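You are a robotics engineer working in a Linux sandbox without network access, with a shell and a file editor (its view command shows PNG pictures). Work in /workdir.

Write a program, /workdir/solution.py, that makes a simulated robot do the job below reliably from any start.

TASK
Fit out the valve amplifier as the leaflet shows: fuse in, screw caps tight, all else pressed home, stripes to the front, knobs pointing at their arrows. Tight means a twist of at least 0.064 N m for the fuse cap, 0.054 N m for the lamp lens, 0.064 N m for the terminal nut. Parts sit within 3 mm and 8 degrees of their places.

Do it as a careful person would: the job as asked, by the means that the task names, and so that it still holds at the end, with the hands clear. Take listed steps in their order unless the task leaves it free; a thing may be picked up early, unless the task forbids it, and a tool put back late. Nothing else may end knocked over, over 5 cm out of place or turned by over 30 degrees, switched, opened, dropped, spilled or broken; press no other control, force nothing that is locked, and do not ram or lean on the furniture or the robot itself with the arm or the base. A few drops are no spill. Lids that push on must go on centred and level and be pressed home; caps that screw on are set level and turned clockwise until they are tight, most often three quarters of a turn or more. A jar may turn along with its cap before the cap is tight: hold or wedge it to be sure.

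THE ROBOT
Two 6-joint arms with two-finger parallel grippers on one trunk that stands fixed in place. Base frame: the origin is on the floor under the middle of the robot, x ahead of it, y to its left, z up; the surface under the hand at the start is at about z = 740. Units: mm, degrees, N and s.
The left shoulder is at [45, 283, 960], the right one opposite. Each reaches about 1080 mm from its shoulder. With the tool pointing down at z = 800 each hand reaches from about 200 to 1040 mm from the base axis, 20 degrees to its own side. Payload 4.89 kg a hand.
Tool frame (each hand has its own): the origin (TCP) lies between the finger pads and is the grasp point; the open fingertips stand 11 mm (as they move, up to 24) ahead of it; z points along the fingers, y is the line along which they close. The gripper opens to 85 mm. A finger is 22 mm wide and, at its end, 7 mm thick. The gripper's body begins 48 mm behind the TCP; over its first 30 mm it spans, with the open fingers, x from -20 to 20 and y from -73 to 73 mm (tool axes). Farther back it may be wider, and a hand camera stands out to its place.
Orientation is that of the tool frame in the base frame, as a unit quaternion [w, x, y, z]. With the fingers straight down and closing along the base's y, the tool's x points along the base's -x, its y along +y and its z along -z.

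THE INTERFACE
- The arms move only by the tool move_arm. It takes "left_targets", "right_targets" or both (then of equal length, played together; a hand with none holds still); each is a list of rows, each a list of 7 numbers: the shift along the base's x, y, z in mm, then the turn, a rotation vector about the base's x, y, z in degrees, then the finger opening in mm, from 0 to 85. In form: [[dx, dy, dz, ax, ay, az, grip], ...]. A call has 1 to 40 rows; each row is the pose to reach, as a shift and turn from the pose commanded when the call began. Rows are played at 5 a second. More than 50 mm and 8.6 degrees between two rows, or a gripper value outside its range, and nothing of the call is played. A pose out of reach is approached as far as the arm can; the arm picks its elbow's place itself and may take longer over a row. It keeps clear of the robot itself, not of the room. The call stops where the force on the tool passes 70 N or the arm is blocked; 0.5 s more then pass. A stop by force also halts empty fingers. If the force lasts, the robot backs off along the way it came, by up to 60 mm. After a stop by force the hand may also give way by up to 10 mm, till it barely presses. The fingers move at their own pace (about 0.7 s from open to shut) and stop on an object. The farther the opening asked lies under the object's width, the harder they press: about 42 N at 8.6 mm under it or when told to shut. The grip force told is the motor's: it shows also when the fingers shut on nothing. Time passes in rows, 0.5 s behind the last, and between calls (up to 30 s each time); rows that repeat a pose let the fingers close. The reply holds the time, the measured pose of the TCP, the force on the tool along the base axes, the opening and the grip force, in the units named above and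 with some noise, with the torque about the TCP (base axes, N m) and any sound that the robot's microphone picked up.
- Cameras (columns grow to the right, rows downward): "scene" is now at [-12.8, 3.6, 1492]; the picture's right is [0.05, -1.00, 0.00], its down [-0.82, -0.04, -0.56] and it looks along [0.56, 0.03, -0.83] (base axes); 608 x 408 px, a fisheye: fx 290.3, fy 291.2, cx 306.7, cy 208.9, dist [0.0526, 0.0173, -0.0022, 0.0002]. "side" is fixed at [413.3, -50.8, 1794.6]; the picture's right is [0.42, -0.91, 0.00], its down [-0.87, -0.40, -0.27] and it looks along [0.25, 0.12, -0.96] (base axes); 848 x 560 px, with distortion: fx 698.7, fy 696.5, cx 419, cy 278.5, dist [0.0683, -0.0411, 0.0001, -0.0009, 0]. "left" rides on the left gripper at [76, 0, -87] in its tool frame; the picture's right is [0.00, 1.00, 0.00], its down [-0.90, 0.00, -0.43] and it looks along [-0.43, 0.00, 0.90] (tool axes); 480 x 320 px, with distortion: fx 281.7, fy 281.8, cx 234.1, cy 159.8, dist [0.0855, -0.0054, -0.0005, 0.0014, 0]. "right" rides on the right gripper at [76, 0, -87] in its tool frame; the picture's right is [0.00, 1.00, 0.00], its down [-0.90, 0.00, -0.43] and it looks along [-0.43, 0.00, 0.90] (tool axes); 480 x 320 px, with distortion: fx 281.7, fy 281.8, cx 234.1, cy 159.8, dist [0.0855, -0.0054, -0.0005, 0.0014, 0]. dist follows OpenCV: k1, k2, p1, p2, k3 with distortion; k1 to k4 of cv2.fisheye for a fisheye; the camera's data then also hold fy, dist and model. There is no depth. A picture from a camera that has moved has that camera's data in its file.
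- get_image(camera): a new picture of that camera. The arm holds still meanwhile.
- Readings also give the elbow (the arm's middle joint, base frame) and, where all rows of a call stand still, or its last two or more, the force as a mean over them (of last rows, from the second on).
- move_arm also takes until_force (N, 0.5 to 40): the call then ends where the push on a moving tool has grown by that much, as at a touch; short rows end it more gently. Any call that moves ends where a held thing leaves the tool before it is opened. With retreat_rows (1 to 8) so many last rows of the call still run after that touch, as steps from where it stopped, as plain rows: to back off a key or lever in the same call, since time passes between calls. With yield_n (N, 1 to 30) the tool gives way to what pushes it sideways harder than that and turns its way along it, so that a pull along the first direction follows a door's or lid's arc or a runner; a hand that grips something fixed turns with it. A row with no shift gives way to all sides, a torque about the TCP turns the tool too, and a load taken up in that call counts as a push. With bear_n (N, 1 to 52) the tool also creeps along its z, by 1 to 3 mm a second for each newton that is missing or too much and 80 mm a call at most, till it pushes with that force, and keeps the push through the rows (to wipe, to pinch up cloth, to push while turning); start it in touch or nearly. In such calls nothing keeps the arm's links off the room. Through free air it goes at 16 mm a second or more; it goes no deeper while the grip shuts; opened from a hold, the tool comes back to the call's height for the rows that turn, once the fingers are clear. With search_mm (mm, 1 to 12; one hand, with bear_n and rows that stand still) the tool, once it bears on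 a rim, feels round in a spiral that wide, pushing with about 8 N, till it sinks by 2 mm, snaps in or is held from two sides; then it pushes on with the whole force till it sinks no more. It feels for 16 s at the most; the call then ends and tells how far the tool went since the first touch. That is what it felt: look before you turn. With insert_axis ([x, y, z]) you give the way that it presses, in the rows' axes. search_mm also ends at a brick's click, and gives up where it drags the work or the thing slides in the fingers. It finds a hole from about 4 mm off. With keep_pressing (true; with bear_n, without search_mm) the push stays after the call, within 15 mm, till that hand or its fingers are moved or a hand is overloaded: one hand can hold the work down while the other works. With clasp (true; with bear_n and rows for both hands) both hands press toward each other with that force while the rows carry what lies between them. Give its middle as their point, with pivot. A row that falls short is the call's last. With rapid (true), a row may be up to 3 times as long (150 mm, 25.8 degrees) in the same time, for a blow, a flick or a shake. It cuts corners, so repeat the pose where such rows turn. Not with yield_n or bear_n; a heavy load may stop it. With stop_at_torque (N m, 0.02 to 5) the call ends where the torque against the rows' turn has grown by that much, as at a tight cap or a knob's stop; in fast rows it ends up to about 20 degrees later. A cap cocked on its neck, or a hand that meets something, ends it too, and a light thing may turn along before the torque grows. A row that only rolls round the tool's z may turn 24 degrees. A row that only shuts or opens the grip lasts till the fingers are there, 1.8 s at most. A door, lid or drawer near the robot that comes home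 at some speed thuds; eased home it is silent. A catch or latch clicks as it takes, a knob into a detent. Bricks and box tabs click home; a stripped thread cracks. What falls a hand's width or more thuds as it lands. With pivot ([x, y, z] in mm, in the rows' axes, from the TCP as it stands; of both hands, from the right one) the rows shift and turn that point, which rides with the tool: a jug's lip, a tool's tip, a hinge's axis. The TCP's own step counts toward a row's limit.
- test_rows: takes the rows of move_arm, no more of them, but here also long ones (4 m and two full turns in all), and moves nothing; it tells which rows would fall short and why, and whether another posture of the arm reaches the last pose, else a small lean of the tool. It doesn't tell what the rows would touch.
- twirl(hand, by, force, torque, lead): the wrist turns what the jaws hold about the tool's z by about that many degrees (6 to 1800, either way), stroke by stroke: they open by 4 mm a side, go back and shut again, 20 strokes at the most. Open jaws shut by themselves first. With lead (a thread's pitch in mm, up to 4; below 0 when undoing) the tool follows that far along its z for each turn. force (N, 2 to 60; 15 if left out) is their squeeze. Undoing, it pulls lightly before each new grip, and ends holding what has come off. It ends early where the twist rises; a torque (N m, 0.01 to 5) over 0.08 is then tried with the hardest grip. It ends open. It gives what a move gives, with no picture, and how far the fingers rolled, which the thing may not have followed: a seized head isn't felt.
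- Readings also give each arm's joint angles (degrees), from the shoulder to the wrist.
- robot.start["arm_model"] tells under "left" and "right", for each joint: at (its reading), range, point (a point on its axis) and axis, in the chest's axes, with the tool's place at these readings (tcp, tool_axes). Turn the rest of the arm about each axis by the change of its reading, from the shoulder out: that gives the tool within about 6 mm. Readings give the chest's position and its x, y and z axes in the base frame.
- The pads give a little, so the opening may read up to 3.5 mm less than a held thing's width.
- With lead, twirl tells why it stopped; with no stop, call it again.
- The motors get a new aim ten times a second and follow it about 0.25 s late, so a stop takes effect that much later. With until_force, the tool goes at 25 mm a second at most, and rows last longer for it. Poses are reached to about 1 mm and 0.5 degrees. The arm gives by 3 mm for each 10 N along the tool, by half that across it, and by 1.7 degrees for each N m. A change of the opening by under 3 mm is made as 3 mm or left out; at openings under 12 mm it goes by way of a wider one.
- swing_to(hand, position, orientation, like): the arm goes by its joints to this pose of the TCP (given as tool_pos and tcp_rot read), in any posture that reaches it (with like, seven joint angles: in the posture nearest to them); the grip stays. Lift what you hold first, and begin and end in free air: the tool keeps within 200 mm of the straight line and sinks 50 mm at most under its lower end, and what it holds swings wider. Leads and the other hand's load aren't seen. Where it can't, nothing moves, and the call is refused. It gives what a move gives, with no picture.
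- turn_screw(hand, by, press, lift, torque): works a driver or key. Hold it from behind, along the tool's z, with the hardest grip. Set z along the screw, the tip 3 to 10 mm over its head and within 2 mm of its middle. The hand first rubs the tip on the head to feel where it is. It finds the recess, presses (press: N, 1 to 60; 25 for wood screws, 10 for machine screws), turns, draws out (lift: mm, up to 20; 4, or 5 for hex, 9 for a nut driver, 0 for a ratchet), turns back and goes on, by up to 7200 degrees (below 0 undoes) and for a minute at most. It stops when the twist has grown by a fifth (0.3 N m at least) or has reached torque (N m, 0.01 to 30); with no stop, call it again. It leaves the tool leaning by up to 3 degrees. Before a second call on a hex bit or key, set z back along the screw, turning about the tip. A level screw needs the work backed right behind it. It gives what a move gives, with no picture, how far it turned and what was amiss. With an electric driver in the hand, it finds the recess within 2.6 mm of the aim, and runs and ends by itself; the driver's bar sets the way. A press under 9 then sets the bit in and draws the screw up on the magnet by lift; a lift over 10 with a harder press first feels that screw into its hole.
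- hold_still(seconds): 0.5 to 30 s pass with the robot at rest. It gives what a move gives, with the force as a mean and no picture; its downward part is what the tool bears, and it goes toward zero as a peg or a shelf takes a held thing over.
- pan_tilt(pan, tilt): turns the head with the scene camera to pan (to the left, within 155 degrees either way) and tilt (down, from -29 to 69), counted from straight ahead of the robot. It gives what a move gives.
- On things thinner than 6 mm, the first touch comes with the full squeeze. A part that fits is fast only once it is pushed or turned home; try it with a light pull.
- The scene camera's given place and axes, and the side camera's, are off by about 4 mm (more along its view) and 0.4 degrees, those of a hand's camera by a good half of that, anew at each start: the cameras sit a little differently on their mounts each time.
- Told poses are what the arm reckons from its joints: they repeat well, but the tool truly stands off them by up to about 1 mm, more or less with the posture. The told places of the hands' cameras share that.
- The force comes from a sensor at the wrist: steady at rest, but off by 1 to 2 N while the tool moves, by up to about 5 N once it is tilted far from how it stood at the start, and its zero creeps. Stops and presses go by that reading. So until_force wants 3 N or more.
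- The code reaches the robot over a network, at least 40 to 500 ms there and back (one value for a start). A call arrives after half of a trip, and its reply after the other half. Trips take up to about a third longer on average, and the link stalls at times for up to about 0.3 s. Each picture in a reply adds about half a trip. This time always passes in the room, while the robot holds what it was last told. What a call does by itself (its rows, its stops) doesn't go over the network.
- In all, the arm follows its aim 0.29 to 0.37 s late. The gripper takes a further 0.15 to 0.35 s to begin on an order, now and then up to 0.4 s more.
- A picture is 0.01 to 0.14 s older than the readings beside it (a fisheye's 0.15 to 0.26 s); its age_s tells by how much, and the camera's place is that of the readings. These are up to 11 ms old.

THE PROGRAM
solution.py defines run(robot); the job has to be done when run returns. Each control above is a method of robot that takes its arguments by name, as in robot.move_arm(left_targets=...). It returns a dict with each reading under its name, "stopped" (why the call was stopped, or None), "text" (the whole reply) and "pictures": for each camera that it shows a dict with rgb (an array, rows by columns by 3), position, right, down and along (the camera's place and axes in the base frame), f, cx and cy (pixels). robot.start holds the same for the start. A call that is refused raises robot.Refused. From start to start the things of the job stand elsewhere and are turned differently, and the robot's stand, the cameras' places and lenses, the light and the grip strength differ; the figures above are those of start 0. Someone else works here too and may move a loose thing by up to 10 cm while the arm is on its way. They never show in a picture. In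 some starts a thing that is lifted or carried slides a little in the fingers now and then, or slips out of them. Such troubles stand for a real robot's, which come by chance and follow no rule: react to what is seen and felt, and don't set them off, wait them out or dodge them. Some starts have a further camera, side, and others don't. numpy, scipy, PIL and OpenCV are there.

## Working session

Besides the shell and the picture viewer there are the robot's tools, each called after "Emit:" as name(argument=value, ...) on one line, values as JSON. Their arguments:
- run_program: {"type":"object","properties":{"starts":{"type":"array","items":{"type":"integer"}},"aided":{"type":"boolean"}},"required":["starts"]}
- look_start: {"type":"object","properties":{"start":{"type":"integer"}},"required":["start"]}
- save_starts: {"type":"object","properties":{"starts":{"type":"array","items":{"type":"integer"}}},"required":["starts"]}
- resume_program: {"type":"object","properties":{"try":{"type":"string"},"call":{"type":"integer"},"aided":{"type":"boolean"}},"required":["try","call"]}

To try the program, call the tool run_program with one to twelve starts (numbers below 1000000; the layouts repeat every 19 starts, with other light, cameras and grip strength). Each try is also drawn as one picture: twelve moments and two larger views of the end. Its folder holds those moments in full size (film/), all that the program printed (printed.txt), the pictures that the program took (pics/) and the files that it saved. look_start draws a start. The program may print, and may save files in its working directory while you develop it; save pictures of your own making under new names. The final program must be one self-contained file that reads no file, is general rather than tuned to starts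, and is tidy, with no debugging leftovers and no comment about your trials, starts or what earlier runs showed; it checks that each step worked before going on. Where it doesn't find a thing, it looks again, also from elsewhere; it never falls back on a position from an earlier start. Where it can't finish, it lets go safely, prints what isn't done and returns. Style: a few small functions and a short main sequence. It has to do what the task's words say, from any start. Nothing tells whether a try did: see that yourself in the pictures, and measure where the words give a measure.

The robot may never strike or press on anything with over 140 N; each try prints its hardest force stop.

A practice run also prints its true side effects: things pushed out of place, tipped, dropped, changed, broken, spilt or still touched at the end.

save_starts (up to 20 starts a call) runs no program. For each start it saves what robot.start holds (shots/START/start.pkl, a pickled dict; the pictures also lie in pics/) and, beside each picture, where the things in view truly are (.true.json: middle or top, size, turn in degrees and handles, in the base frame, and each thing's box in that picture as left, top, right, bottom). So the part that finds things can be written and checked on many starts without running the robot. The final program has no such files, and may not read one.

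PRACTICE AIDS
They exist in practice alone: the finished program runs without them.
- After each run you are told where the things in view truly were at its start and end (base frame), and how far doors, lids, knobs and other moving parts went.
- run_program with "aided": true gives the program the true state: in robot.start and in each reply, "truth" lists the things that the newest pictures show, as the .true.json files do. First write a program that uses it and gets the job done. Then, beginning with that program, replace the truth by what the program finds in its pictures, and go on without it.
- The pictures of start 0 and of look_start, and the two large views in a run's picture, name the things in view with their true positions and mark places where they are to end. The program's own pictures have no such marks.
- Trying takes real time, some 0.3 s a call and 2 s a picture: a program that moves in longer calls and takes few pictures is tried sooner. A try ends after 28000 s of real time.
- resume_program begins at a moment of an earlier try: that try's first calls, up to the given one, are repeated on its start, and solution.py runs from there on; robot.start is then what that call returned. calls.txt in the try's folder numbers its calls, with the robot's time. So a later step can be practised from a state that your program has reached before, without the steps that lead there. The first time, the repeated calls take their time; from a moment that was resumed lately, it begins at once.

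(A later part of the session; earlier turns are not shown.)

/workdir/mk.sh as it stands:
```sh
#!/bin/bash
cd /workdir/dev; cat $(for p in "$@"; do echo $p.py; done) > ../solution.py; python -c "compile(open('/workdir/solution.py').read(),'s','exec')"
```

View /workdir/runs/031_start135/film.png

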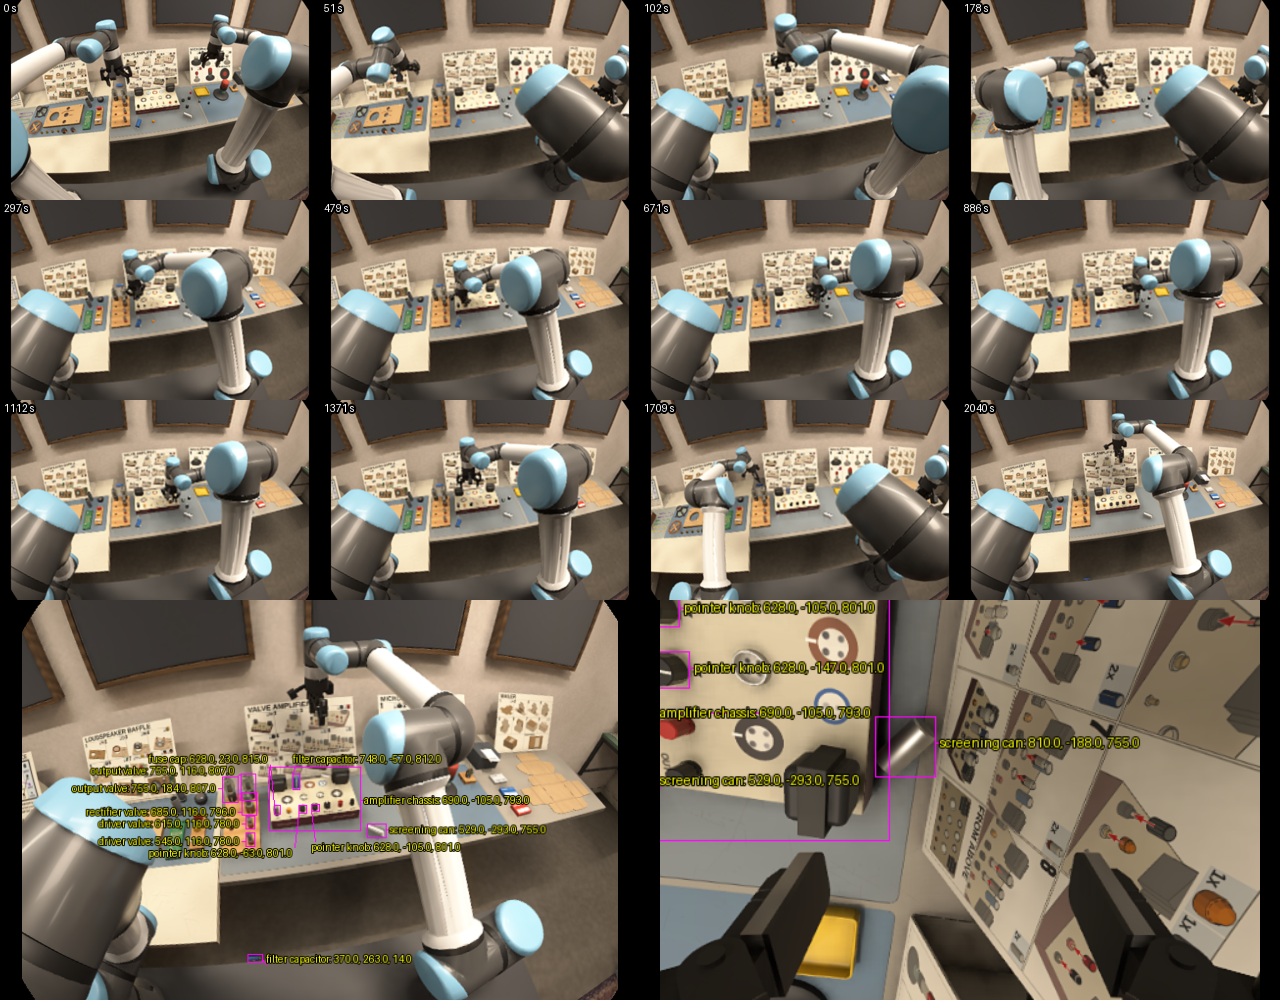

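```bash
cd /workdir; cat all.sh; wc -l dev/[a-i]_*.py dev/z_dev.py; cat dev/cfg.json; cat dev/h_skills.py
```

```text
#!/bin/bash
/workdir/mk.sh a_core b_solid c_things d_arm e_parts f_bench g_plan h_skills i_main "$@"
   95 dev/a_core.py
  331 dev/b_solid.py
   53 dev/c_things.py
  160 dev/d_arm.py
  206 dev/e_parts.py
  240 dev/f_bench.py
  146 dev/g_plan.py
  284 dev/h_skills.py
   70 dev/i_main.py
  108 dev/z_dev.py
 1693 total
{"troubles":3}


# ---------------------------------------------------------------- looking closely

PLAIN = 0.3     # the contrast from which a stripe or pointer counts as seen


def locate(bench, part, views):
    """Correct a loose part's pose by close views, or else by one more from above."""
    def shows(views):
        seen.place = part.place
        return seen.refit(views, 6, bench.solids(part)) >= 15 and seen.quality > 0.2

    seen = replace(part)
    if not shows(views) and not shows([bench.look_at(part.middle, UP, 150, part)]):
        bench.doubts.append(replace(part))
        raise Trouble(f"the {part.kind.name} is not where it was seen")
    part.place = seen.place


def read_mark(part, view, solids, held=False):
    """Turn a standing part's pose to where the view shows its mark; returns how squarely that was seen, 0 to 1."""
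    if part.lies or part.inverted or not part.kind.mark:
        return 0
    contrast, turn = part.mark_in(view, solids)
    turned = part.place @ upright(0, turn)
    square = abs(unit((view.eye - part.middle)[:2]) @ turned[:2, 0]) * (contrast > PLAIN)
    doubt = 3.5 if held and square > 0.6 else 0 if square > 0.8 else 12
    if square > 0 and (abs(turn) > doubt or not part.keyed):
        part.place, part.keyed = turned, True
    return square


def has_slid(arm, view):
    """Whether the view shows a short held part to have slid in the fingers; if so, its pose is corrected."""
    part = arm.load
    moves = np.c_[[spoke(arm.stance[3]), UP, 0.15 * arm.tool[:3, 1]], np.zeros((3, 3))]
    place, quality, _ = fit([view], lambda eye: lathe_outline(part.kind.profile, eye), pose(-4 * UP) @ part.place, moves, 12)
    slide, ray = (place - part.place)[:3, 3], unit(part.middle - view.eye)
    if part.kind.height > 30 or quality < 0.4 or np.linalg.norm(slide - 0.7 * (slide @ ray) * ray) < 2.8:
        return False
    part.place, part.keyed = place, False
    return True


def find_mark(bench, part):
    """Go round a standing part until its mark has been seen from straight ahead."""
    front, glimpses = bearing(np.array([300, 0, 0]) - part.middle), 0
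    for angle in (0, 120, -120, 60, -60, 180, 0):
        side = part.place[:3, 0] if part.keyed else spoke(front + angle)
        if part.kind.flats:
            side = 0.4 * side * np.sign(side @ spoke(front))
        view = bench.look_at(part.middle, UP + 1.2 * side, 150, part)
        locate(bench, part, [view])
        square = read_mark(part, view, bench.solids(part))
        glimpses += square > 0
        if square > 0.8 or glimpses > 1:
            return
    bench.doubts.append(replace(part))
    raise Trouble(f"the mark of the {part.kind.name} is not to be seen")


def find_bottom(bench, part):
    """Look at both ends of a lying part: its top is the plainer one."""
    views = [bench.look_at(part.middle, UP + side * part.place[:3, 2], 160, part) for side in (-1, 1)]
    locate(bench, part, views)
    part.place = max(part.place, part.flipped(), key=lambda place: Part(part.kind, place).pattern(views, bench.solids(part)))


def refit_chassis(bench, view, covers):
    """The chassis's pose as this very view shows it, which takes out the arm's own error."""
    covers = covers + [solid for solid in bench.solids()[1:]]
    moves = np.vstack([SLIDING, SHIFTS[2]]) * [[1], [1], [0.3], [0.4]]
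    chassis, quality, seen = fit([view], lambda eye: DECK_MARKS, bench.chassis, moves, 3, covers=covers)
    if seen > 25 and quality < 0.3:
        raise Trouble("the chassis is not where it was seen")
    return chassis if seen > 25 else bench.chassis


# ---------------------------------------------------------------- handling

# Tries at getting a part in: a shift ahead and aside, a turn, and how widely to search round there.
HOLE_DABS = [(x, y, 0, 0) for x, y in sorted(product((0, 2, -2, 4, -4), (0, 2, -2)), key=np.linalg.norm)]
SEARCHES = [(0, 0, 0, 3), (0, 0, 0, 6)]
PIN_SEARCHES = SEARCHES + [(0, 0, 7, 3), (0, 0, -7, 3)]
TALL_DABS = [(0, 0, 0, 0), (0, 0, 5, 0), (0, 0, -5, 0), *HOLE_DABS[1:5], (0, 0, 10, 0), (0, 0, -10, 0), *HOLE_DABS[5:11], (0, 0, 0, 3)]


def take_hold(bench, part, move):
    """Shut the fingers on the part as planned; declines if a last look shows it to lie otherwise."""
    arm, planned = move.arm, replace(part)
    arm.tried = np.vstack([arm.tried, move.pick])
    bench.travel(arm, backed(move.pick, standoff(move.pick, move.opening, part.top)), move.opening)
    view = arm.look()
    locate(bench, part, [view])
    read_mark(part, view, bench.solids(part))
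    if np.linalg.norm(part.middle - planned.middle) > 3 or np.linalg.norm(turn_between(planned.place, part.place)) > 8:
        arm.tried = arm.tried[:-1]
        return False
    pick = stance_of(part.place @ inverse(planned.place) @ tool_pose(move.pick))
    bench.travel(arm, backed(pick, standoff(pick, move.opening, part.top)), move.opening)
    if arm.feel(pick, 6, 4):
        raise Trouble(f"the fingers met something on their way to the {part.kind.name}")
    arm.set_grip(0)
    if not -4.5 < arm.gap - move.width < 3:
        arm.set_grip(move.opening)
        bench.doubts.append(replace(part))
        raise Trouble(f"the fingers did not close on the {part.kind.name}")
    bench.loose.remove(part)
    arm.load, arm.origin = part, settled(part, pick)
    arm.hold = pose(carry(inverse(arm.tool), pick[:3]) * [1, 0, 1]) @ inverse(tool_pose(pick)) @ arm.origin
    return True


def lift(arm):
    if arm.feel(raised(arm.stance, arm.load.lift), 30, 4):
        raise Trouble(f"the {arm.load.kind.name} sticks")


def lower_into(arm, place, tries, slack, snaps=False):
    """Feel the held part down to within slack of the place."""
    def has_entered():
        return arm.snapped or -3 < arm.stance[2] - goal[2] < slack or arm.is_caught()

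    kind, hover = arm.load.kind, arm.stance[2]
    for ahead, aside, turn, spread in tries:
        shift = upright(0, arm.stance[3])[:3, :2] @ (ahead, aside)
        goal = arm.stance_for(pose(shift) @ place @ upright(0, turn))
        arm.glide(raised(goal, hover - goal[2]))
        arm.snapped = False
        arm.sink(goal[2], 9 if snaps and kind.pins else 5)
        entered = has_entered()
        if spread and not entered:
            arm.search(spread)
            entered = has_entered()
        if entered and snaps and not arm.snapped:
            arm.sink(goal[2], 18, 1)
            entered = has_entered()
        if entered:
            return
        arm.rise(hover - arm.stance[2])
    raise Trouble(f"the {kind.name} does not go in")


def release(bench, arm, place):
    """Leave the held part at this pose: open the fingers, and draw them back gently."""
    part, arm.load = arm.load, None
    part.place, part.keyed = place, part.keyed and not part.lies
    bench.loose.append(part)
    arm.set_grip(max(arm.gap + 9, 15))
    arm.glide(backed(arm.stance, standoff(arm.stance, arm.gap, part.top)), 3 if part.lies else 15)


def set_down(bench, arm, place):
    """Stand or lay the held part on the table, or put its pins in a hole of the rack."""
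    rest, goal = Part(arm.load.kind, place), arm.stance_for(place)
    bench.travel(arm, raised(goal, rest.lift))
    if rest.lift > 14:
        lower_into(arm, place, HOLE_DABS, 7)
    else:
        arm.sink(goal[2] - 6, 4)
    release(bench, arm, pose((arm.load.middle - rest.middle) * [1, 1, 0]) @ place)


def screw_tight(bench, arm, seat):
    """Turn the held part down its thread until the twist has risen in two strokes running."""
    part, arm.load, stops = arm.load, None, 0
    bench.loose.append(part)
    for _ in range(int(360 * (seat.turns + 3) / STROKE)):
        stops = stops + 1 if arm.stroke(part.kind.lead) else 0
        if stops == 2:
            part.place, part.seated = seat.place(bench.chassis), True
            return arm.rise(standoff(arm.stance, arm.gap, part.top + seat.slack))
    raise Trouble(f"the {part.kind.name} does not screw down")


def install(bench, arm, seat, target):
    """Bring the held part into its seat and make it fast."""
    part = arm.load
    bench.travel(arm, raised(arm.stance_for(seat.place(bench.chassis, target)), seat.hover))
    view = arm.look()
    if part.kind.pins:
        read_mark(part, view, [], held=True)
    slid = has_slid(arm, view)
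    arm.hold = inverse(arm.tool) @ part.place
    if slid:
        return set_down(bench, arm, arm.origin)
    home = seat.place(refit_chassis(bench, view, part.solids()), target)
    bench.attempts[seat] += 1
    tries = TALL_DABS if part.kind.height > 70 else PIN_SEARCHES if part.kind.pins else SEARCHES
    lower_into(arm, home, tries, seat.slack, seat.snaps)
    if seat.turns:
        screw_tight(bench, arm, seat)
    else:
        part.seated = True
        release(bench, arm, home)


def fingertip_over(bench, point, solids, way=0 * UP):
    """The arm and the stance that best set the shut fingertips on the point and can go that way from there."""
    heading, lean = np.array(list(product(range(0, 360, 15), (0, 8, -8, 16, -16, 25, -25))), float).T
    stances = np.c_[np.tile(point, (len(lean), 1)), heading, lean]
    stances[:, :3] -= (tool_pose(stances)[:, :3, 0] * 9 * np.sign(lean)[:, None])
    stances, options = backed(stances, fingertip(0)), []
    for arm in bench.arms:
        room = np.min([bench.room(arm, stances + np.r_[shift, 0, 0], 0, solids) for shift in (-2 * UP, 30 * UP, way)], 0)
        cost = crowding(room) + arm.strain(stances) + np.abs(lean) + 4 * (arm is not bench.active)
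        cost += np.abs(wrap(heading - arm.stance[3])) / 200 + np.abs(spoke(heading + 90) @ way) / 5
        options.append((cost.min(), arm, stances[cost.argmin()]))
    cost, arm, stance = min(options, key=lambda option: option[0])
    if not np.isfinite(cost):
        raise Trouble("no fingertip gets there")
    return arm, stance


def press(bench, part, seat, force):
    """Press on the top of the part in its seat; returns how far above home it stands."""
    top = carry(seat.place(bench.chassis), UP * seat.kind.height)
    arm, stance = fingertip_over(bench, top, [s for s in bench.solids(part) if s.distance(top) > 12])
    bench.travel(arm, raised(stance, seat.slack + 15), 0)
    height = arm.sink(stance[2], force)
    arm.rise(seat.slack + 15 - height)
    return height


def is_home(bench, part, seat):
    """Feel whether the seated part is home, pressing it there if it is a push fit, and see where a knob points."""
    for force in (25, 36) if seat.snaps else (4,):
        height = press(bench, part, seat, force)
        if height < 3:
            break
    if height < -3:
        bench.loose.remove(part)
        raise Trouble(f"the {part.kind.name} is not in its seat")
    if part.kind is KNOB:
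        find_mark(bench, part)
    part.seated = height < 3 and (part.kind is not KNOB or abs(turn_between(seat.place(bench.chassis), part.place)[2]) < 5)
    part.place = pose(UP * height * (height > 3)) @ part.place
    return part.seated


def inspect(bench):
    """Look over the fitted parts. Those that do not show plainly have to be checked again."""
    middle = carry(bench.chassis, UP * DECK)
    views = [bench.look_at(middle, UP + bench.chassis[:3, :3] @ side, 230) for side in ((-0.3, -0.5, 0), (0.3, -0.5, 0), (0, 0.3, 0))]
    for seat in [seat for seat in bench.fitted if seat.kind not in (FUSE, DRIVER)]:
        seen = Part(seat.kind, seat.place(bench.chassis))
        seen.refit(views, 0, [solid for solid in bench.solids() if np.hypot(*(solid.at[:2, 3] - seen.middle[:2])) > 5])
        if seen.quality < 0.28:
            bench.fitted.remove(seat)
            bench.loose.append(Part(seat.kind, seat.place(bench.chassis), keyed=True, seated=True))


def roll_out(bench, part):
    """Roll or drag a hemmed-in part toward more room, under the shut fingertips."""
    def room_toward(way):
        points = part.middle + np.array([far * way + high * UP for far in (20, 40, 60) for high in (0, 70)])
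        return np.minimum(clearance(solids, points, enough=80), bench.clutter.distance(points)).sum()

    solids = bench.solids(part)
    way = max(spoke(bearing(part.place[:3, 2]) + np.arange(0, 360, 90)), key=room_toward)
    start = part.middle + UP * part.kind.radius - 7 * way
    arm, stance = fingertip_over(bench, start, solids, 30 * way)
    bench.travel(arm, raised(stance, 20), 0)
    arm.sink(stance[2], 3, 1)
    arm.feel(arm.stance + np.r_[30 * way - UP, 0, 0], 12)
    arm.rise(20)
    part.place = nudged(part.place, np.r_[15 * way, 0, 0, 0])


def let_go(bench):
    """After a trouble: put back what the hand holds, and draw the hand clear."""
    arm = bench.active
    if arm is None:
        return
    with suppress(Trouble):
        arm.glide(raised(arm.stance, 20) if arm.load else backed(arm.stance, 40), 10)
    with suppress(Trouble):
        if arm.load:
            set_down(bench, arm, arm.origin)
    with suppress(Trouble):
        if arm.load:
            arm.sink(TABLE, 4, 3)
            release(bench, arm, arm.load.place)
```

```bash
cd /workdir; cat dev/i_main.py dev/e_parts.py dev/d_arm.py
```

```text
# ---------------------------------------------------------------- the job

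def advance(bench, part, seat):
    """Bring the part into its seat, or else one step nearer to it. Tells whether the part was moved."""
    plans = ((regrasps, first_move(bench, part, seat, regrasps, bench.solids(part))) for regrasps in range(3))
    regrasps, move = next((plan for plan in plans if plan[1]), (0, None))
    if move is None and not part.lies:
        bench.doubts.append(replace(part))
        raise Trouble(f"the {part.kind.name} cannot be brought to its seat")
    if move is None:
        roll_out(bench, part)
    elif not take_hold(bench, part, move):
        return False
    elif seat.turns and seat.holds(part, bench.chassis):
        screw_tight(bench, move.arm, seat)
    elif regrasps:
        lift(move.arm)
        set_down(bench, move.arm, move.target)
    else:
        lift(move.arm)
        install(bench, move.arm, seat, move.target)
    return True


def fill(bench, seat):
    """See one part home in this seat."""
    parts = [part for part in bench.loose if part.kind is seat.kind]
    if not parts:
        raise Trouble(f"no {seat.kind.name} is to be seen")
    part = min(parts, key=lambda part: (not seat.holds(part, bench.chassis), bench.doubts_on(part), part.lies, part.middle[0]))
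    moved = True
    if bench.attempts[seat] % 3 == 2 and part.kind in (FUSE_CAP, CAPACITOR, CAN) and part.place[2, 3] < TABLE + DECK - 5:
        part.place = part.flipped()     # it has failed twice, so it may be standing on its head
    for _ in range(12):
        if part.seated and is_home(bench, part, seat):
            bench.loose.remove(part)
            return bench.fitted.append(seat)
        if part.lies and moved:
            find_bottom(bench, part)
        elif part.kind.mark and not (part.lies or part.inverted or part.keyed):
            find_mark(bench, part)
        moved = advance(bench, part, seat)
    raise Trouble(f"the {seat.kind.name} does not get home")


def fill_all(bench):
    for seat in SEATS:
        if seat not in bench.fitted:
            fill(bench, seat)


def run(robot):
    bench = Bench(robot)
    for _ in range(20):
        try:
            bench.survey()
            fill_all(bench)
            inspect(bench)
            fill_all(bench)
            break
        except (Trouble, robot.Refused) as trouble:
            print(f"Looking again: {trouble}.")
            let_go(bench)
    for arm in bench.arms:
        with suppress(Trouble):
            bench.park(arm)
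    undone = [seat.kind.name for seat in SEATS if seat not in bench.fitted]
    print("Not done: " + ", ".join(undone) if undone else "The amplifier is fitted out.")


# ---------------------------------------------------------------- the parts

@dataclass(eq=False)
class Kind:
    """A sort of part. Its own frame stands in the middle of its bottom, with x toward its mark."""
    name: str
    profile: list       # (radius, height) from below
    tint: tuple         # logarithms of red over green and of blue over green; None for glass
    holds: tuple        # heights at which the fingertips may take it, best first
    pins: float = 0     # how far its pins stand out below
    mark: tuple = ()    # the ends of its stripe or pointer, as (radius, height)
    period: float = 0   # the turn after which it fits its seat again; 0 if any turn will do
    lead: float = 0     # the pitch of its thread
    flats: float = 0    # the angle between its flats, if it has any

    @property
    def radius(self):
        return max(r for r, _ in self.profile)

    @property
    def height(self):
        return self.profile[-1][1]


GREY = (0.03, -0.06)
FUSE = Kind("fuse", [(3.1, 0), (3.1, 32)], None, (22,))
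FUSE_CAP = Kind("fuse cap", [(9.1, 0), (9.1, 25.5)], GREY, (10,), lead=1.5)
LENS = Kind("lamp lens", [(8.8, 0), (8.8, 9), (7.3, 13.5), (4, 16.5), (1, 17.5)], (0.49, -1.35), (3,), lead=1.25)
BLACK_NUT = Kind("black nut", [(7.6, 0), (7.6, 16)], GREY, (4,), lead=1.0)
RED_NUT = Kind("red nut", [(7.6, 0), (7.6, 16)], (0.8, -0.07), (4,), lead=1.0)
KNOB = Kind("knob", [(11, 0), (11, 16)], GREY, (4,), mark=((4, 16.5), (10, 16.5)), period=360, flats=30)
CAPACITOR = Kind("capacitor", [(13.4, 0), (13.4, 54)], (-0.33, 0.38), (25, 36), 11, ((13.5, 4), (13.5, 40)), 360)
CAN = Kind("screening can", [(15, 0), (15, 56), (13.3, 58)], GREY, (30, 40))
DRIVER = Kind("driver valve", [(10, 0), (10, 40), (7, 47), (3, 50)], None, (22,), 10, period=90)
RECTIFIER = Kind("rectifier", [(16.5, 0), (16, 72), (12, 81), (5, 86)], None, (45, 56), 14, ((17, 3), (17, 17)), 360)
OUTPUT = Kind("output valve", [(16.7, 0), (16.7, 26), (21.3, 65), (20, 76), (13, 92), (11, 103), (4, 108)],
              None, (52,), 14, ((17, 3), (17, 21)), 360)
RACK_STOCK = [(FUSE, -105, 34, 4), (DRIVER, -105, -34, SHELF), (DRIVER, -35, -34, SHELF), (RECTIFIER, 35, -34, SHELF),
              (OUTPUT, 105, -34, SHELF), (OUTPUT, 105, 34, SHELF)]


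@dataclass(eq=False)
class Seat:
    """Where a part belongs on the chassis, as the leaflet shows it."""
    kind: Kind
    at: tuple           # of the part's bottom, when it is home
    entry: float        # how far above home it first meets the seat
    slack: float        # how near to home it comes under a light push once it has entered
    turns: float = 0    # of its thread
    facing: float = -90

    @property
    def snaps(self):
        return not self.turns and self.kind is not FUSE

    @property
    def hover(self):
        return self.entry + 20

    def place(self, chassis, like=None):
        """The pose of the part at home; of all that will do, the one that is turned most like the given pose."""
        home, period = chassis @ upright(self.at, self.facing), self.kind.period
        turn = 0 if like is None else wrap(bearing(like[:3, 0]) - bearing(home[:3, 0]))
        return home @ upright(0, period * round(turn / period) if period else turn)

    def holds(self, part, chassis):
        return part.matches(Part(self.kind, self.place(chassis)))


SEATS = [Seat(FUSE, (-128, -62, 52), 20, 9), Seat(FUSE_CAP, (-128, -62, 62), 22, 5, 1.8), Seat(LENS, (-87, -62, 54), 7, 4.7, 2),
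         Seat(BLACK_NUT, (128, -62, 55), 13, 7, 6), Seat(RED_NUT, (87, -62, 55), 13, 7, 6),
         *(Seat(KNOB, (x, -62, 53), 11, 6, facing=90) for x in (-42, 0, 42)),
         *(Seat(CAPACITOR, (x, 58, DECK), 11, 8) for x in (-48, 48)),
         *(Seat(DRIVER, (x, -3, DECK), 10, 7.5) for x in (-29, 29)),
         *(Seat(CAN, (x, -3, DECK), 50, 4.2) for x in (-29, 29)),
         Seat(RECTIFIER, (0, 58, DECK), 14, 9), *(Seat(OUTPUT, (x, -3, DECK), 14, 9) for x in (-88, 88))]


def lying_pose(kind, middle, toward):
    """The pose of a part that lies with its middle there and its top toward that bearing."""
    return upright(middle, toward) @ pose((-kind.height / 2, 0, 0), (0, 90, 0))


@dataclass(eq=False)
class Part:
    kind: Kind
    place: np.ndarray
    keyed: bool = False     # whether its turn about its own axis is known
    seated: bool = False    # whether it has been put in its seat, and only awaits the check
    score: float = 0.0      # how well it stood out in the survey
    quality: float = 0.0    # how well its outline showed when it was last fitted

    @property
    def lies(self):
        return abs(self.place[2, 2]) < 0.7

    @property
    def inverted(self):
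        return self.place[2, 2] < -0.7

    @property
    def middle(self):
        return carry(self.place, UP * self.kind.height / 2)

    @property
    def top(self):
        return self.middle[2] + (self.kind.radius if self.lies else self.kind.height / 2)

    @property
    def lift(self):
        """How far it has to be lifted to be clear of what it rests on or in."""
        return 14 + (0 if self.lies else 16 if self.kind is FUSE else self.kind.pins)

    def solids(self):
        kind = self.kind
        shoulder = min(max(z for r, z in kind.profile if r > 0.85 * kind.radius) + 5, kind.height)
        tiers = [(1, 0, shoulder), (0.8, shoulder, kind.height), (0.5, -kind.pins, 0)]
        return [drum(share * kind.radius, bottom, top).moved(self.place) for share, bottom, top in tiers if top > bottom]

    def flipped(self):
        return self.place @ pose(UP * self.kind.height, (180, 0, 0))

    def best_of(self, views):
        return sorted((v for v in views if v.shows(self.middle)), key=lambda v: np.linalg.norm(v.eye - self.middle))[:6]

    def matches(self, other):
        return self.kind is other.kind and np.linalg.norm(self.middle - other.middle) < 15

    def refit(self, views, reach, solids=()):
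        """Correct the pose by the views; returns the number of outline points that were in sight."""
        def outline(eye):
            rows = lathe_outline(self.kind.profile, eye)
            return rows[carry(self.place, rows[:, :3])[:, 2] > floor]

        floor = TABLE + SHELF if self.kind is FUSE and abs(self.middle[2] - TABLE - SHELF) < 2 else 0
        moves = SLIDING * [[1], [1], [80 / self.kind.height]] if self.lies else SLIDING[:2]
        self.place, self.quality, seen = fit(views, outline, self.place, moves, reach, solids)
        return seen

    def has_tint(self, views, solids=()):
        kind = self.kind
        if kind.tint is None:
            return True
        inside = carry(self.place, [0.3 * kind.radius * spoke(a) + UP * kind.height * z
                                    for a in (0, 120, 240) for z in np.linspace(0.2, 0.8, 5)])
        seen = np.vstack([v.sample(v.project(inside)[None])[0][v.shows(inside, v.in_front(solids, self.middle))] for v in views])
        if not len(seen):
            return False
        red, green, blue = np.log(np.median(seen, 0) + 8)
        misses = np.outer(np.linspace(1, 2, 11), kind.tint) - (red - green, blue - green)
        return np.linalg.norm(misses, axis=1).min() < 0.16 + 0.3 * np.hypot(*kind.tint)

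    def mark_in(self, view, solids=()):
        """How plainly the view shows the stripe or pointer, and by how much it stands off the part's x."""
        radius, height = np.linspace(*self.kind.mark, 8).T[..., None, None]
        angles = np.arange(-180.0, 180)
        lanes = [carry(self.place, radius * spoke(angles) + side * spoke(angles + 90) + UP * height) for side in (-3, 0, 3)]
        left, mid, right = (np.log(view.sample(view.project(lane)).min(-1).clip(0) + 12) for lane in lanes)
        outward = UP if np.ptp(height) == 0 else spoke(angles)
        facing = (unit(view.eye - lanes[1]) * (outward @ self.place[:3, :3].T)).sum(-1)
        shown = view.shows(lanes[1], view.in_front(solids, lanes[1].mean((0, 1)))) & (facing > 0.2)
        score = ((mid - np.maximum(left, right)) * shown).sum(0) / np.maximum(shown.sum(0), 4)
        offsets = wrap(angles - angles[score.argmax()])
        weights = (score - 0.4 * score.max()).clip(1e-9) * (np.abs(offsets) < 30)
        return score.max(), angles[score.argmax()] + np.average(offsets, weights=weights)

    def pattern(self, views, solids=()):
        """How much the bottom's face looks like one, with pins or a dark hollow: 0 if it is unseen, less if it is plain."""
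        face = carry(self.place, [r * self.kind.radius * spoke(a) for r in (0.15, 0.35, 0.55, 0.75) for a in range(0, 360, 20)])
        for view in views:
            shown, square = view.shows(face, view.in_front(solids, face[0])), unit(face[0] - view.eye) @ self.place[:3, 2]
            if square > 0.15 and shown.mean() > 0.8:
                shades = np.log((view.sample(view.project(face[shown])[None]).clip(0) + 8) / (np.median(view.rgb) + 8))
                return square * (shades.std() - 0.3 * np.percentile(shades.mean(-1), 20) - 0.45)
        return 0


def flat_outline(kind, lies):
    """The level above its floor at which a part shows best from above, and its outline there."""
    if not lies:
        radius, level = max(((r, z) for r, z in kind.profile if r > 0.85 * kind.radius), key=lambda corner: corner[1])
        return level, arc(0, radius, np.arange(0, 360, 7.5))
    half, radius = kind.height / 2, kind.radius
    flanks = [line((-half, y * radius, 0), (half, y * radius, 0), 16) for y in (-1, -1, -0.7, -0.35, 0, 0.35, 0.7, 1, 1)]
    ends = [line((x * half, -radius, 0), (x * half, radius, 0), 9) for x in (-1.3, -1.15, -1, -1, 1, 1, 1.15, 1.3)]
    return radius, np.vstack(flanks + ends)


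def spot_parts(views, kinds, floor, spread, allowed, solids):
    """Whatever may be one of these kinds of part, standing or lying at the level floor where allowed."""
    grid, fields, parts = level_grid(*spread, floor, 1.3), {}, []
    allowed = allowed(grid)
    for kind, lies in product(kinds, (False, True)):
        level, rows = flat_outline(kind, lies)
        step = round(level / 4) * 4
        if step not in fields:
            fields[step] = edge_field(views, grid + UP * step, solids)
        yaws = np.arange(0, 180, 300 / kind.height) if lies else [0]
        for place, score in sightings(fields[step], grid, rows, yaws, 16, allowed):
            part = Part(kind, lying_pose(kind, place[:3, 3] + UP * level, bearing(place[:3, 0])) if lies else place, score=score)
            near = part.best_of(views)
            if score > 0.25 and len(near) > 1 and part.has_tint(near, solids) and part.refit(near, 4, solids) > 20:
                parts.append(part)
    return parts


# ---------------------------------------------------------------- the arms

SPAN, ROLL = 812.0, 165.0
STROKE = 90     # how far the hand turns at a time when it screws something on
PARKED = (280, 640, 1080, 20, 0)
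PALM = [box((-20, -40, -85), (20, 40, -48)), drum(38, -113, -85), box((62, -22, -118), (97, 22, -81)),
        box((-55, -17, -129), (-30, 17, -78))]
WRIST_BALLS = [(50, 0, -120, 22), (0, 0, -145, 42), (0, 0, -195, 45), (0, 0, -242, 60)]
TRUNK = [box((-200, -480, 0), (130, 480, 1050)), box((-200, -130, 0), (130, 130, 1600))]


@cache
def hand_balls(gap):
    edges = np.vstack([solid.corners(-2.5) for solid in PALM if not solid.round])
    return np.vstack([solid.balls() for solid in PALM + finger_solids(gap)] + [WRIST_BALLS, np.c_[edges, np.full(len(edges), 3)]])


def raised(stance, by):
    return stance + np.multiply.outer(by, [0, 0, 1, 0, 0])


def backed(stance, by):
    """The stance drawn back along its own fingers."""
    way = tool_pose(stance)[..., :3, 2] * np.asarray(by)[..., None]
    return stance - np.concatenate([way, 0 * way[..., :2]], -1)


class Arm:
    """One arm: its readings, its reach and its plain moves."""

    def __init__(self, robot, side):
        self.robot, self.side = robot, side
        self.sign = 1 if side == "left" else -1
        self.shoulder = np.array(robot.start["chest position"]) + (60, 420 * self.sign, 0)
        self.mount, self.grip, self.snapped = MOUNT, 85.0, False
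        self.load = self.hold = self.origin = None
        self.tried = np.zeros((0, 5))       # the stances with which it has reached for parts
        self.read(robot.start)

    def read(self, reply):
        w, x, y, z = reply[self.side + "_tcp_rot"]
        self.tool = pose(reply[self.side + "_tool_pos"], Rotation.from_quat([x, y, z, w]).as_rotvec(degrees=True))
        self.gap, self.force = reply[self.side + "_finger_gap"], np.array(reply[self.side + "_contact_force"])
        self.snapped |= "snap" in str(reply.get("heard"))
        return reply

    def mirrored(self, stance):
        """This arm's match of a stance of the left arm."""
        return np.array(stance, float) * [1, self.sign, 1, self.sign, 1]

    def links(self, tool):
        """Where the wrist's joints lie for tool poses, how far the arm spans and how far the hand rolls."""
        z = tool[..., :3, 2]
        wrist = tool[..., :3, 3] - 242 * z
        out = wrist - self.shoulder
        aside = np.degrees(np.arcsin(np.minimum(134 / np.hypot(out[..., 0], out[..., 1]), 1)))
        plane = bearing(out) + self.sign * aside
        across = spoke(plane + 90)
        stem = unit(np.cross(z, across))
        joints = np.stack([wrist - 100 * stem + self.sign * share * across for share in (0, 67, 134)], -2)
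        roll = np.degrees(np.arctan2((tool[..., :3, 1] * stem).sum(-1), -(tool[..., :3, 0] * stem).sum(-1)))
        return joints, np.linalg.norm(joints[..., -1, :] - self.shoulder, axis=-1), roll, plane

    def leeway(self, stance):
        """About how far the arm is from its joints' ends, from the other shoulder and from folding onto itself."""
        tool = tool_pose(stance)
        _, span, roll, plane = self.links(tool)
        fold = (tool[..., :3, 2] * spoke(plane + 90 * self.sign)).sum(-1)
        return np.min([SPAN - span, span - 220, 2 * (ROLL - np.abs(roll)), 5 * (57 + plane * self.sign), 200 * (0.76 - fold)], 0)

    def strain(self, stance):
        """A cost that grows as the arm nears its limits."""
        _, span, roll, _ = self.links(tool_pose(stance))
        return (span - 770).clip(0) / 10 + (np.abs(roll) - 110).clip(0) / 15

    def within_reach(self, stance):
        """The stance, drawn toward the shoulder as far as needed."""
        nearer = stance + np.outer(np.arange(0, 300, 5), [*unit(self.shoulder[:2] - stance[:2]), 0, 0, 0])
        return nearer[(self.leeway(nearer) > 0).argmax()]

    def unwound(self, stance):
        """The same stance, with its heading counted the way that the wrist really turns."""
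        *_, roll, plane = self.links(tool_pose(stance))
        return np.r_[stance[:3], plane - roll + wrap(stance[3] - plane + roll), stance[4]]

    @property
    def stance(self):
        return self.unwound(stance_of(self.tool))

    def stance_for(self, place):
        """The stance that puts the held part at this pose."""
        return stance_of(place @ inverse(self.hold))

    def play(self, stances, **options):
        return self.follow(tool_pose(stances), **options)

    def follow(self, tools, **options):
        """Play tool poses as the rows of one call; returns why it was stopped, if it was."""
        shifts = np.round(tools[:, :3, 3] - self.tool[:3, 3])
        rows = np.c_[shifts, turn_between(self.tool, tools), np.full(len(tools), self.grip)]
        stopped = self.read(self.robot.move_arm(**{self.side + "_targets": rows.tolist()}, **options))["stopped"]
        if self.load:
            self.load.place = self.tool @ self.hold
            if self.gap < self.load.kind.radius:
                name, self.load = self.load.kind.name, None
                raise Trouble(f"the {name} left the fingers")
        return stopped

    def glide(self, goal, step=35.0):
        """Go straight through free air."""
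        for allowed in (1.2, 4):
            path = between(self.stance, self.unwound(goal), step, 8)
            for first in range(0, len(path), 20):
                if stopped := self.play(path[first:first + 20]):
                    raise Trouble(f"the {self.side} arm was {stopped}")
            if np.linalg.norm(self.tool[:3, 3] - goal[:3]) < allowed:
                return
        raise Trouble(f"the {self.side} arm fell short")

    def feel(self, goal, force, step=2.0):
        """Creep straight to the goal; tells whether a touch ended the move before."""
        path = between(self.stance, self.unwound(goal), step, 3)
        return any(self.play(path[first:first + 40], until_force=force) for first in range(0, len(path), 40))

    def sink(self, level, force, step=2.0):
        """Creep straight down to below the level, till a touch; returns how far above the level that was."""
        self.feel(raised(self.stance, level - self.stance[2] - 4 - force / 2), force, step)
        return self.stance[2] - level

    def search(self, spread):
        """Feel round in a spiral while bearing down."""
        self.play([self.stance] * 2, bear_n=9, search_mm=spread, insert_axis=[0, 0, -1])

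    def is_caught(self):
        """Whether a nudge to either side shows the held part to stand in something."""
        aside, pushes = np.round(2.3 * self.tool[:3, 1]), []
        for shift in (aside + UP, -2 * aside, aside - UP):
            self.play([self.stance + np.r_[shift, 0, 0]] * 3)
            pushes.append(self.force @ unit(aside))
        return pushes[1] - pushes[0] > 3

    def stroke(self, lead):
        """Screw on by one stroke and turn the open hand back; tells whether the twist rose."""
        start = self.tool
        reply = self.read(self.robot.twirl(hand=self.side, by=STROKE, force=15, torque=0.1, lead=lead))
        self.grip, back = self.gap, bearing((inverse(self.tool) @ start)[:3, 0])
        self.follow(np.array([self.tool @ upright(0, turn) for turn in np.linspace(0, back, int(abs(back) / 8) + 2)]))
        return "torque" in (reply["stopped"] or "")

    def rise(self, by):
        self.play(between(self.stance, raised(self.stance, by), 15, 8))

    def set_grip(self, grip):
        self.grip = float(np.clip(grip, 0, 85))
        self.play([self.stance] * 2)

    def look(self):
        return View(self.robot.get_image(camera=self.side)["pictures"][self.side], self)
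```

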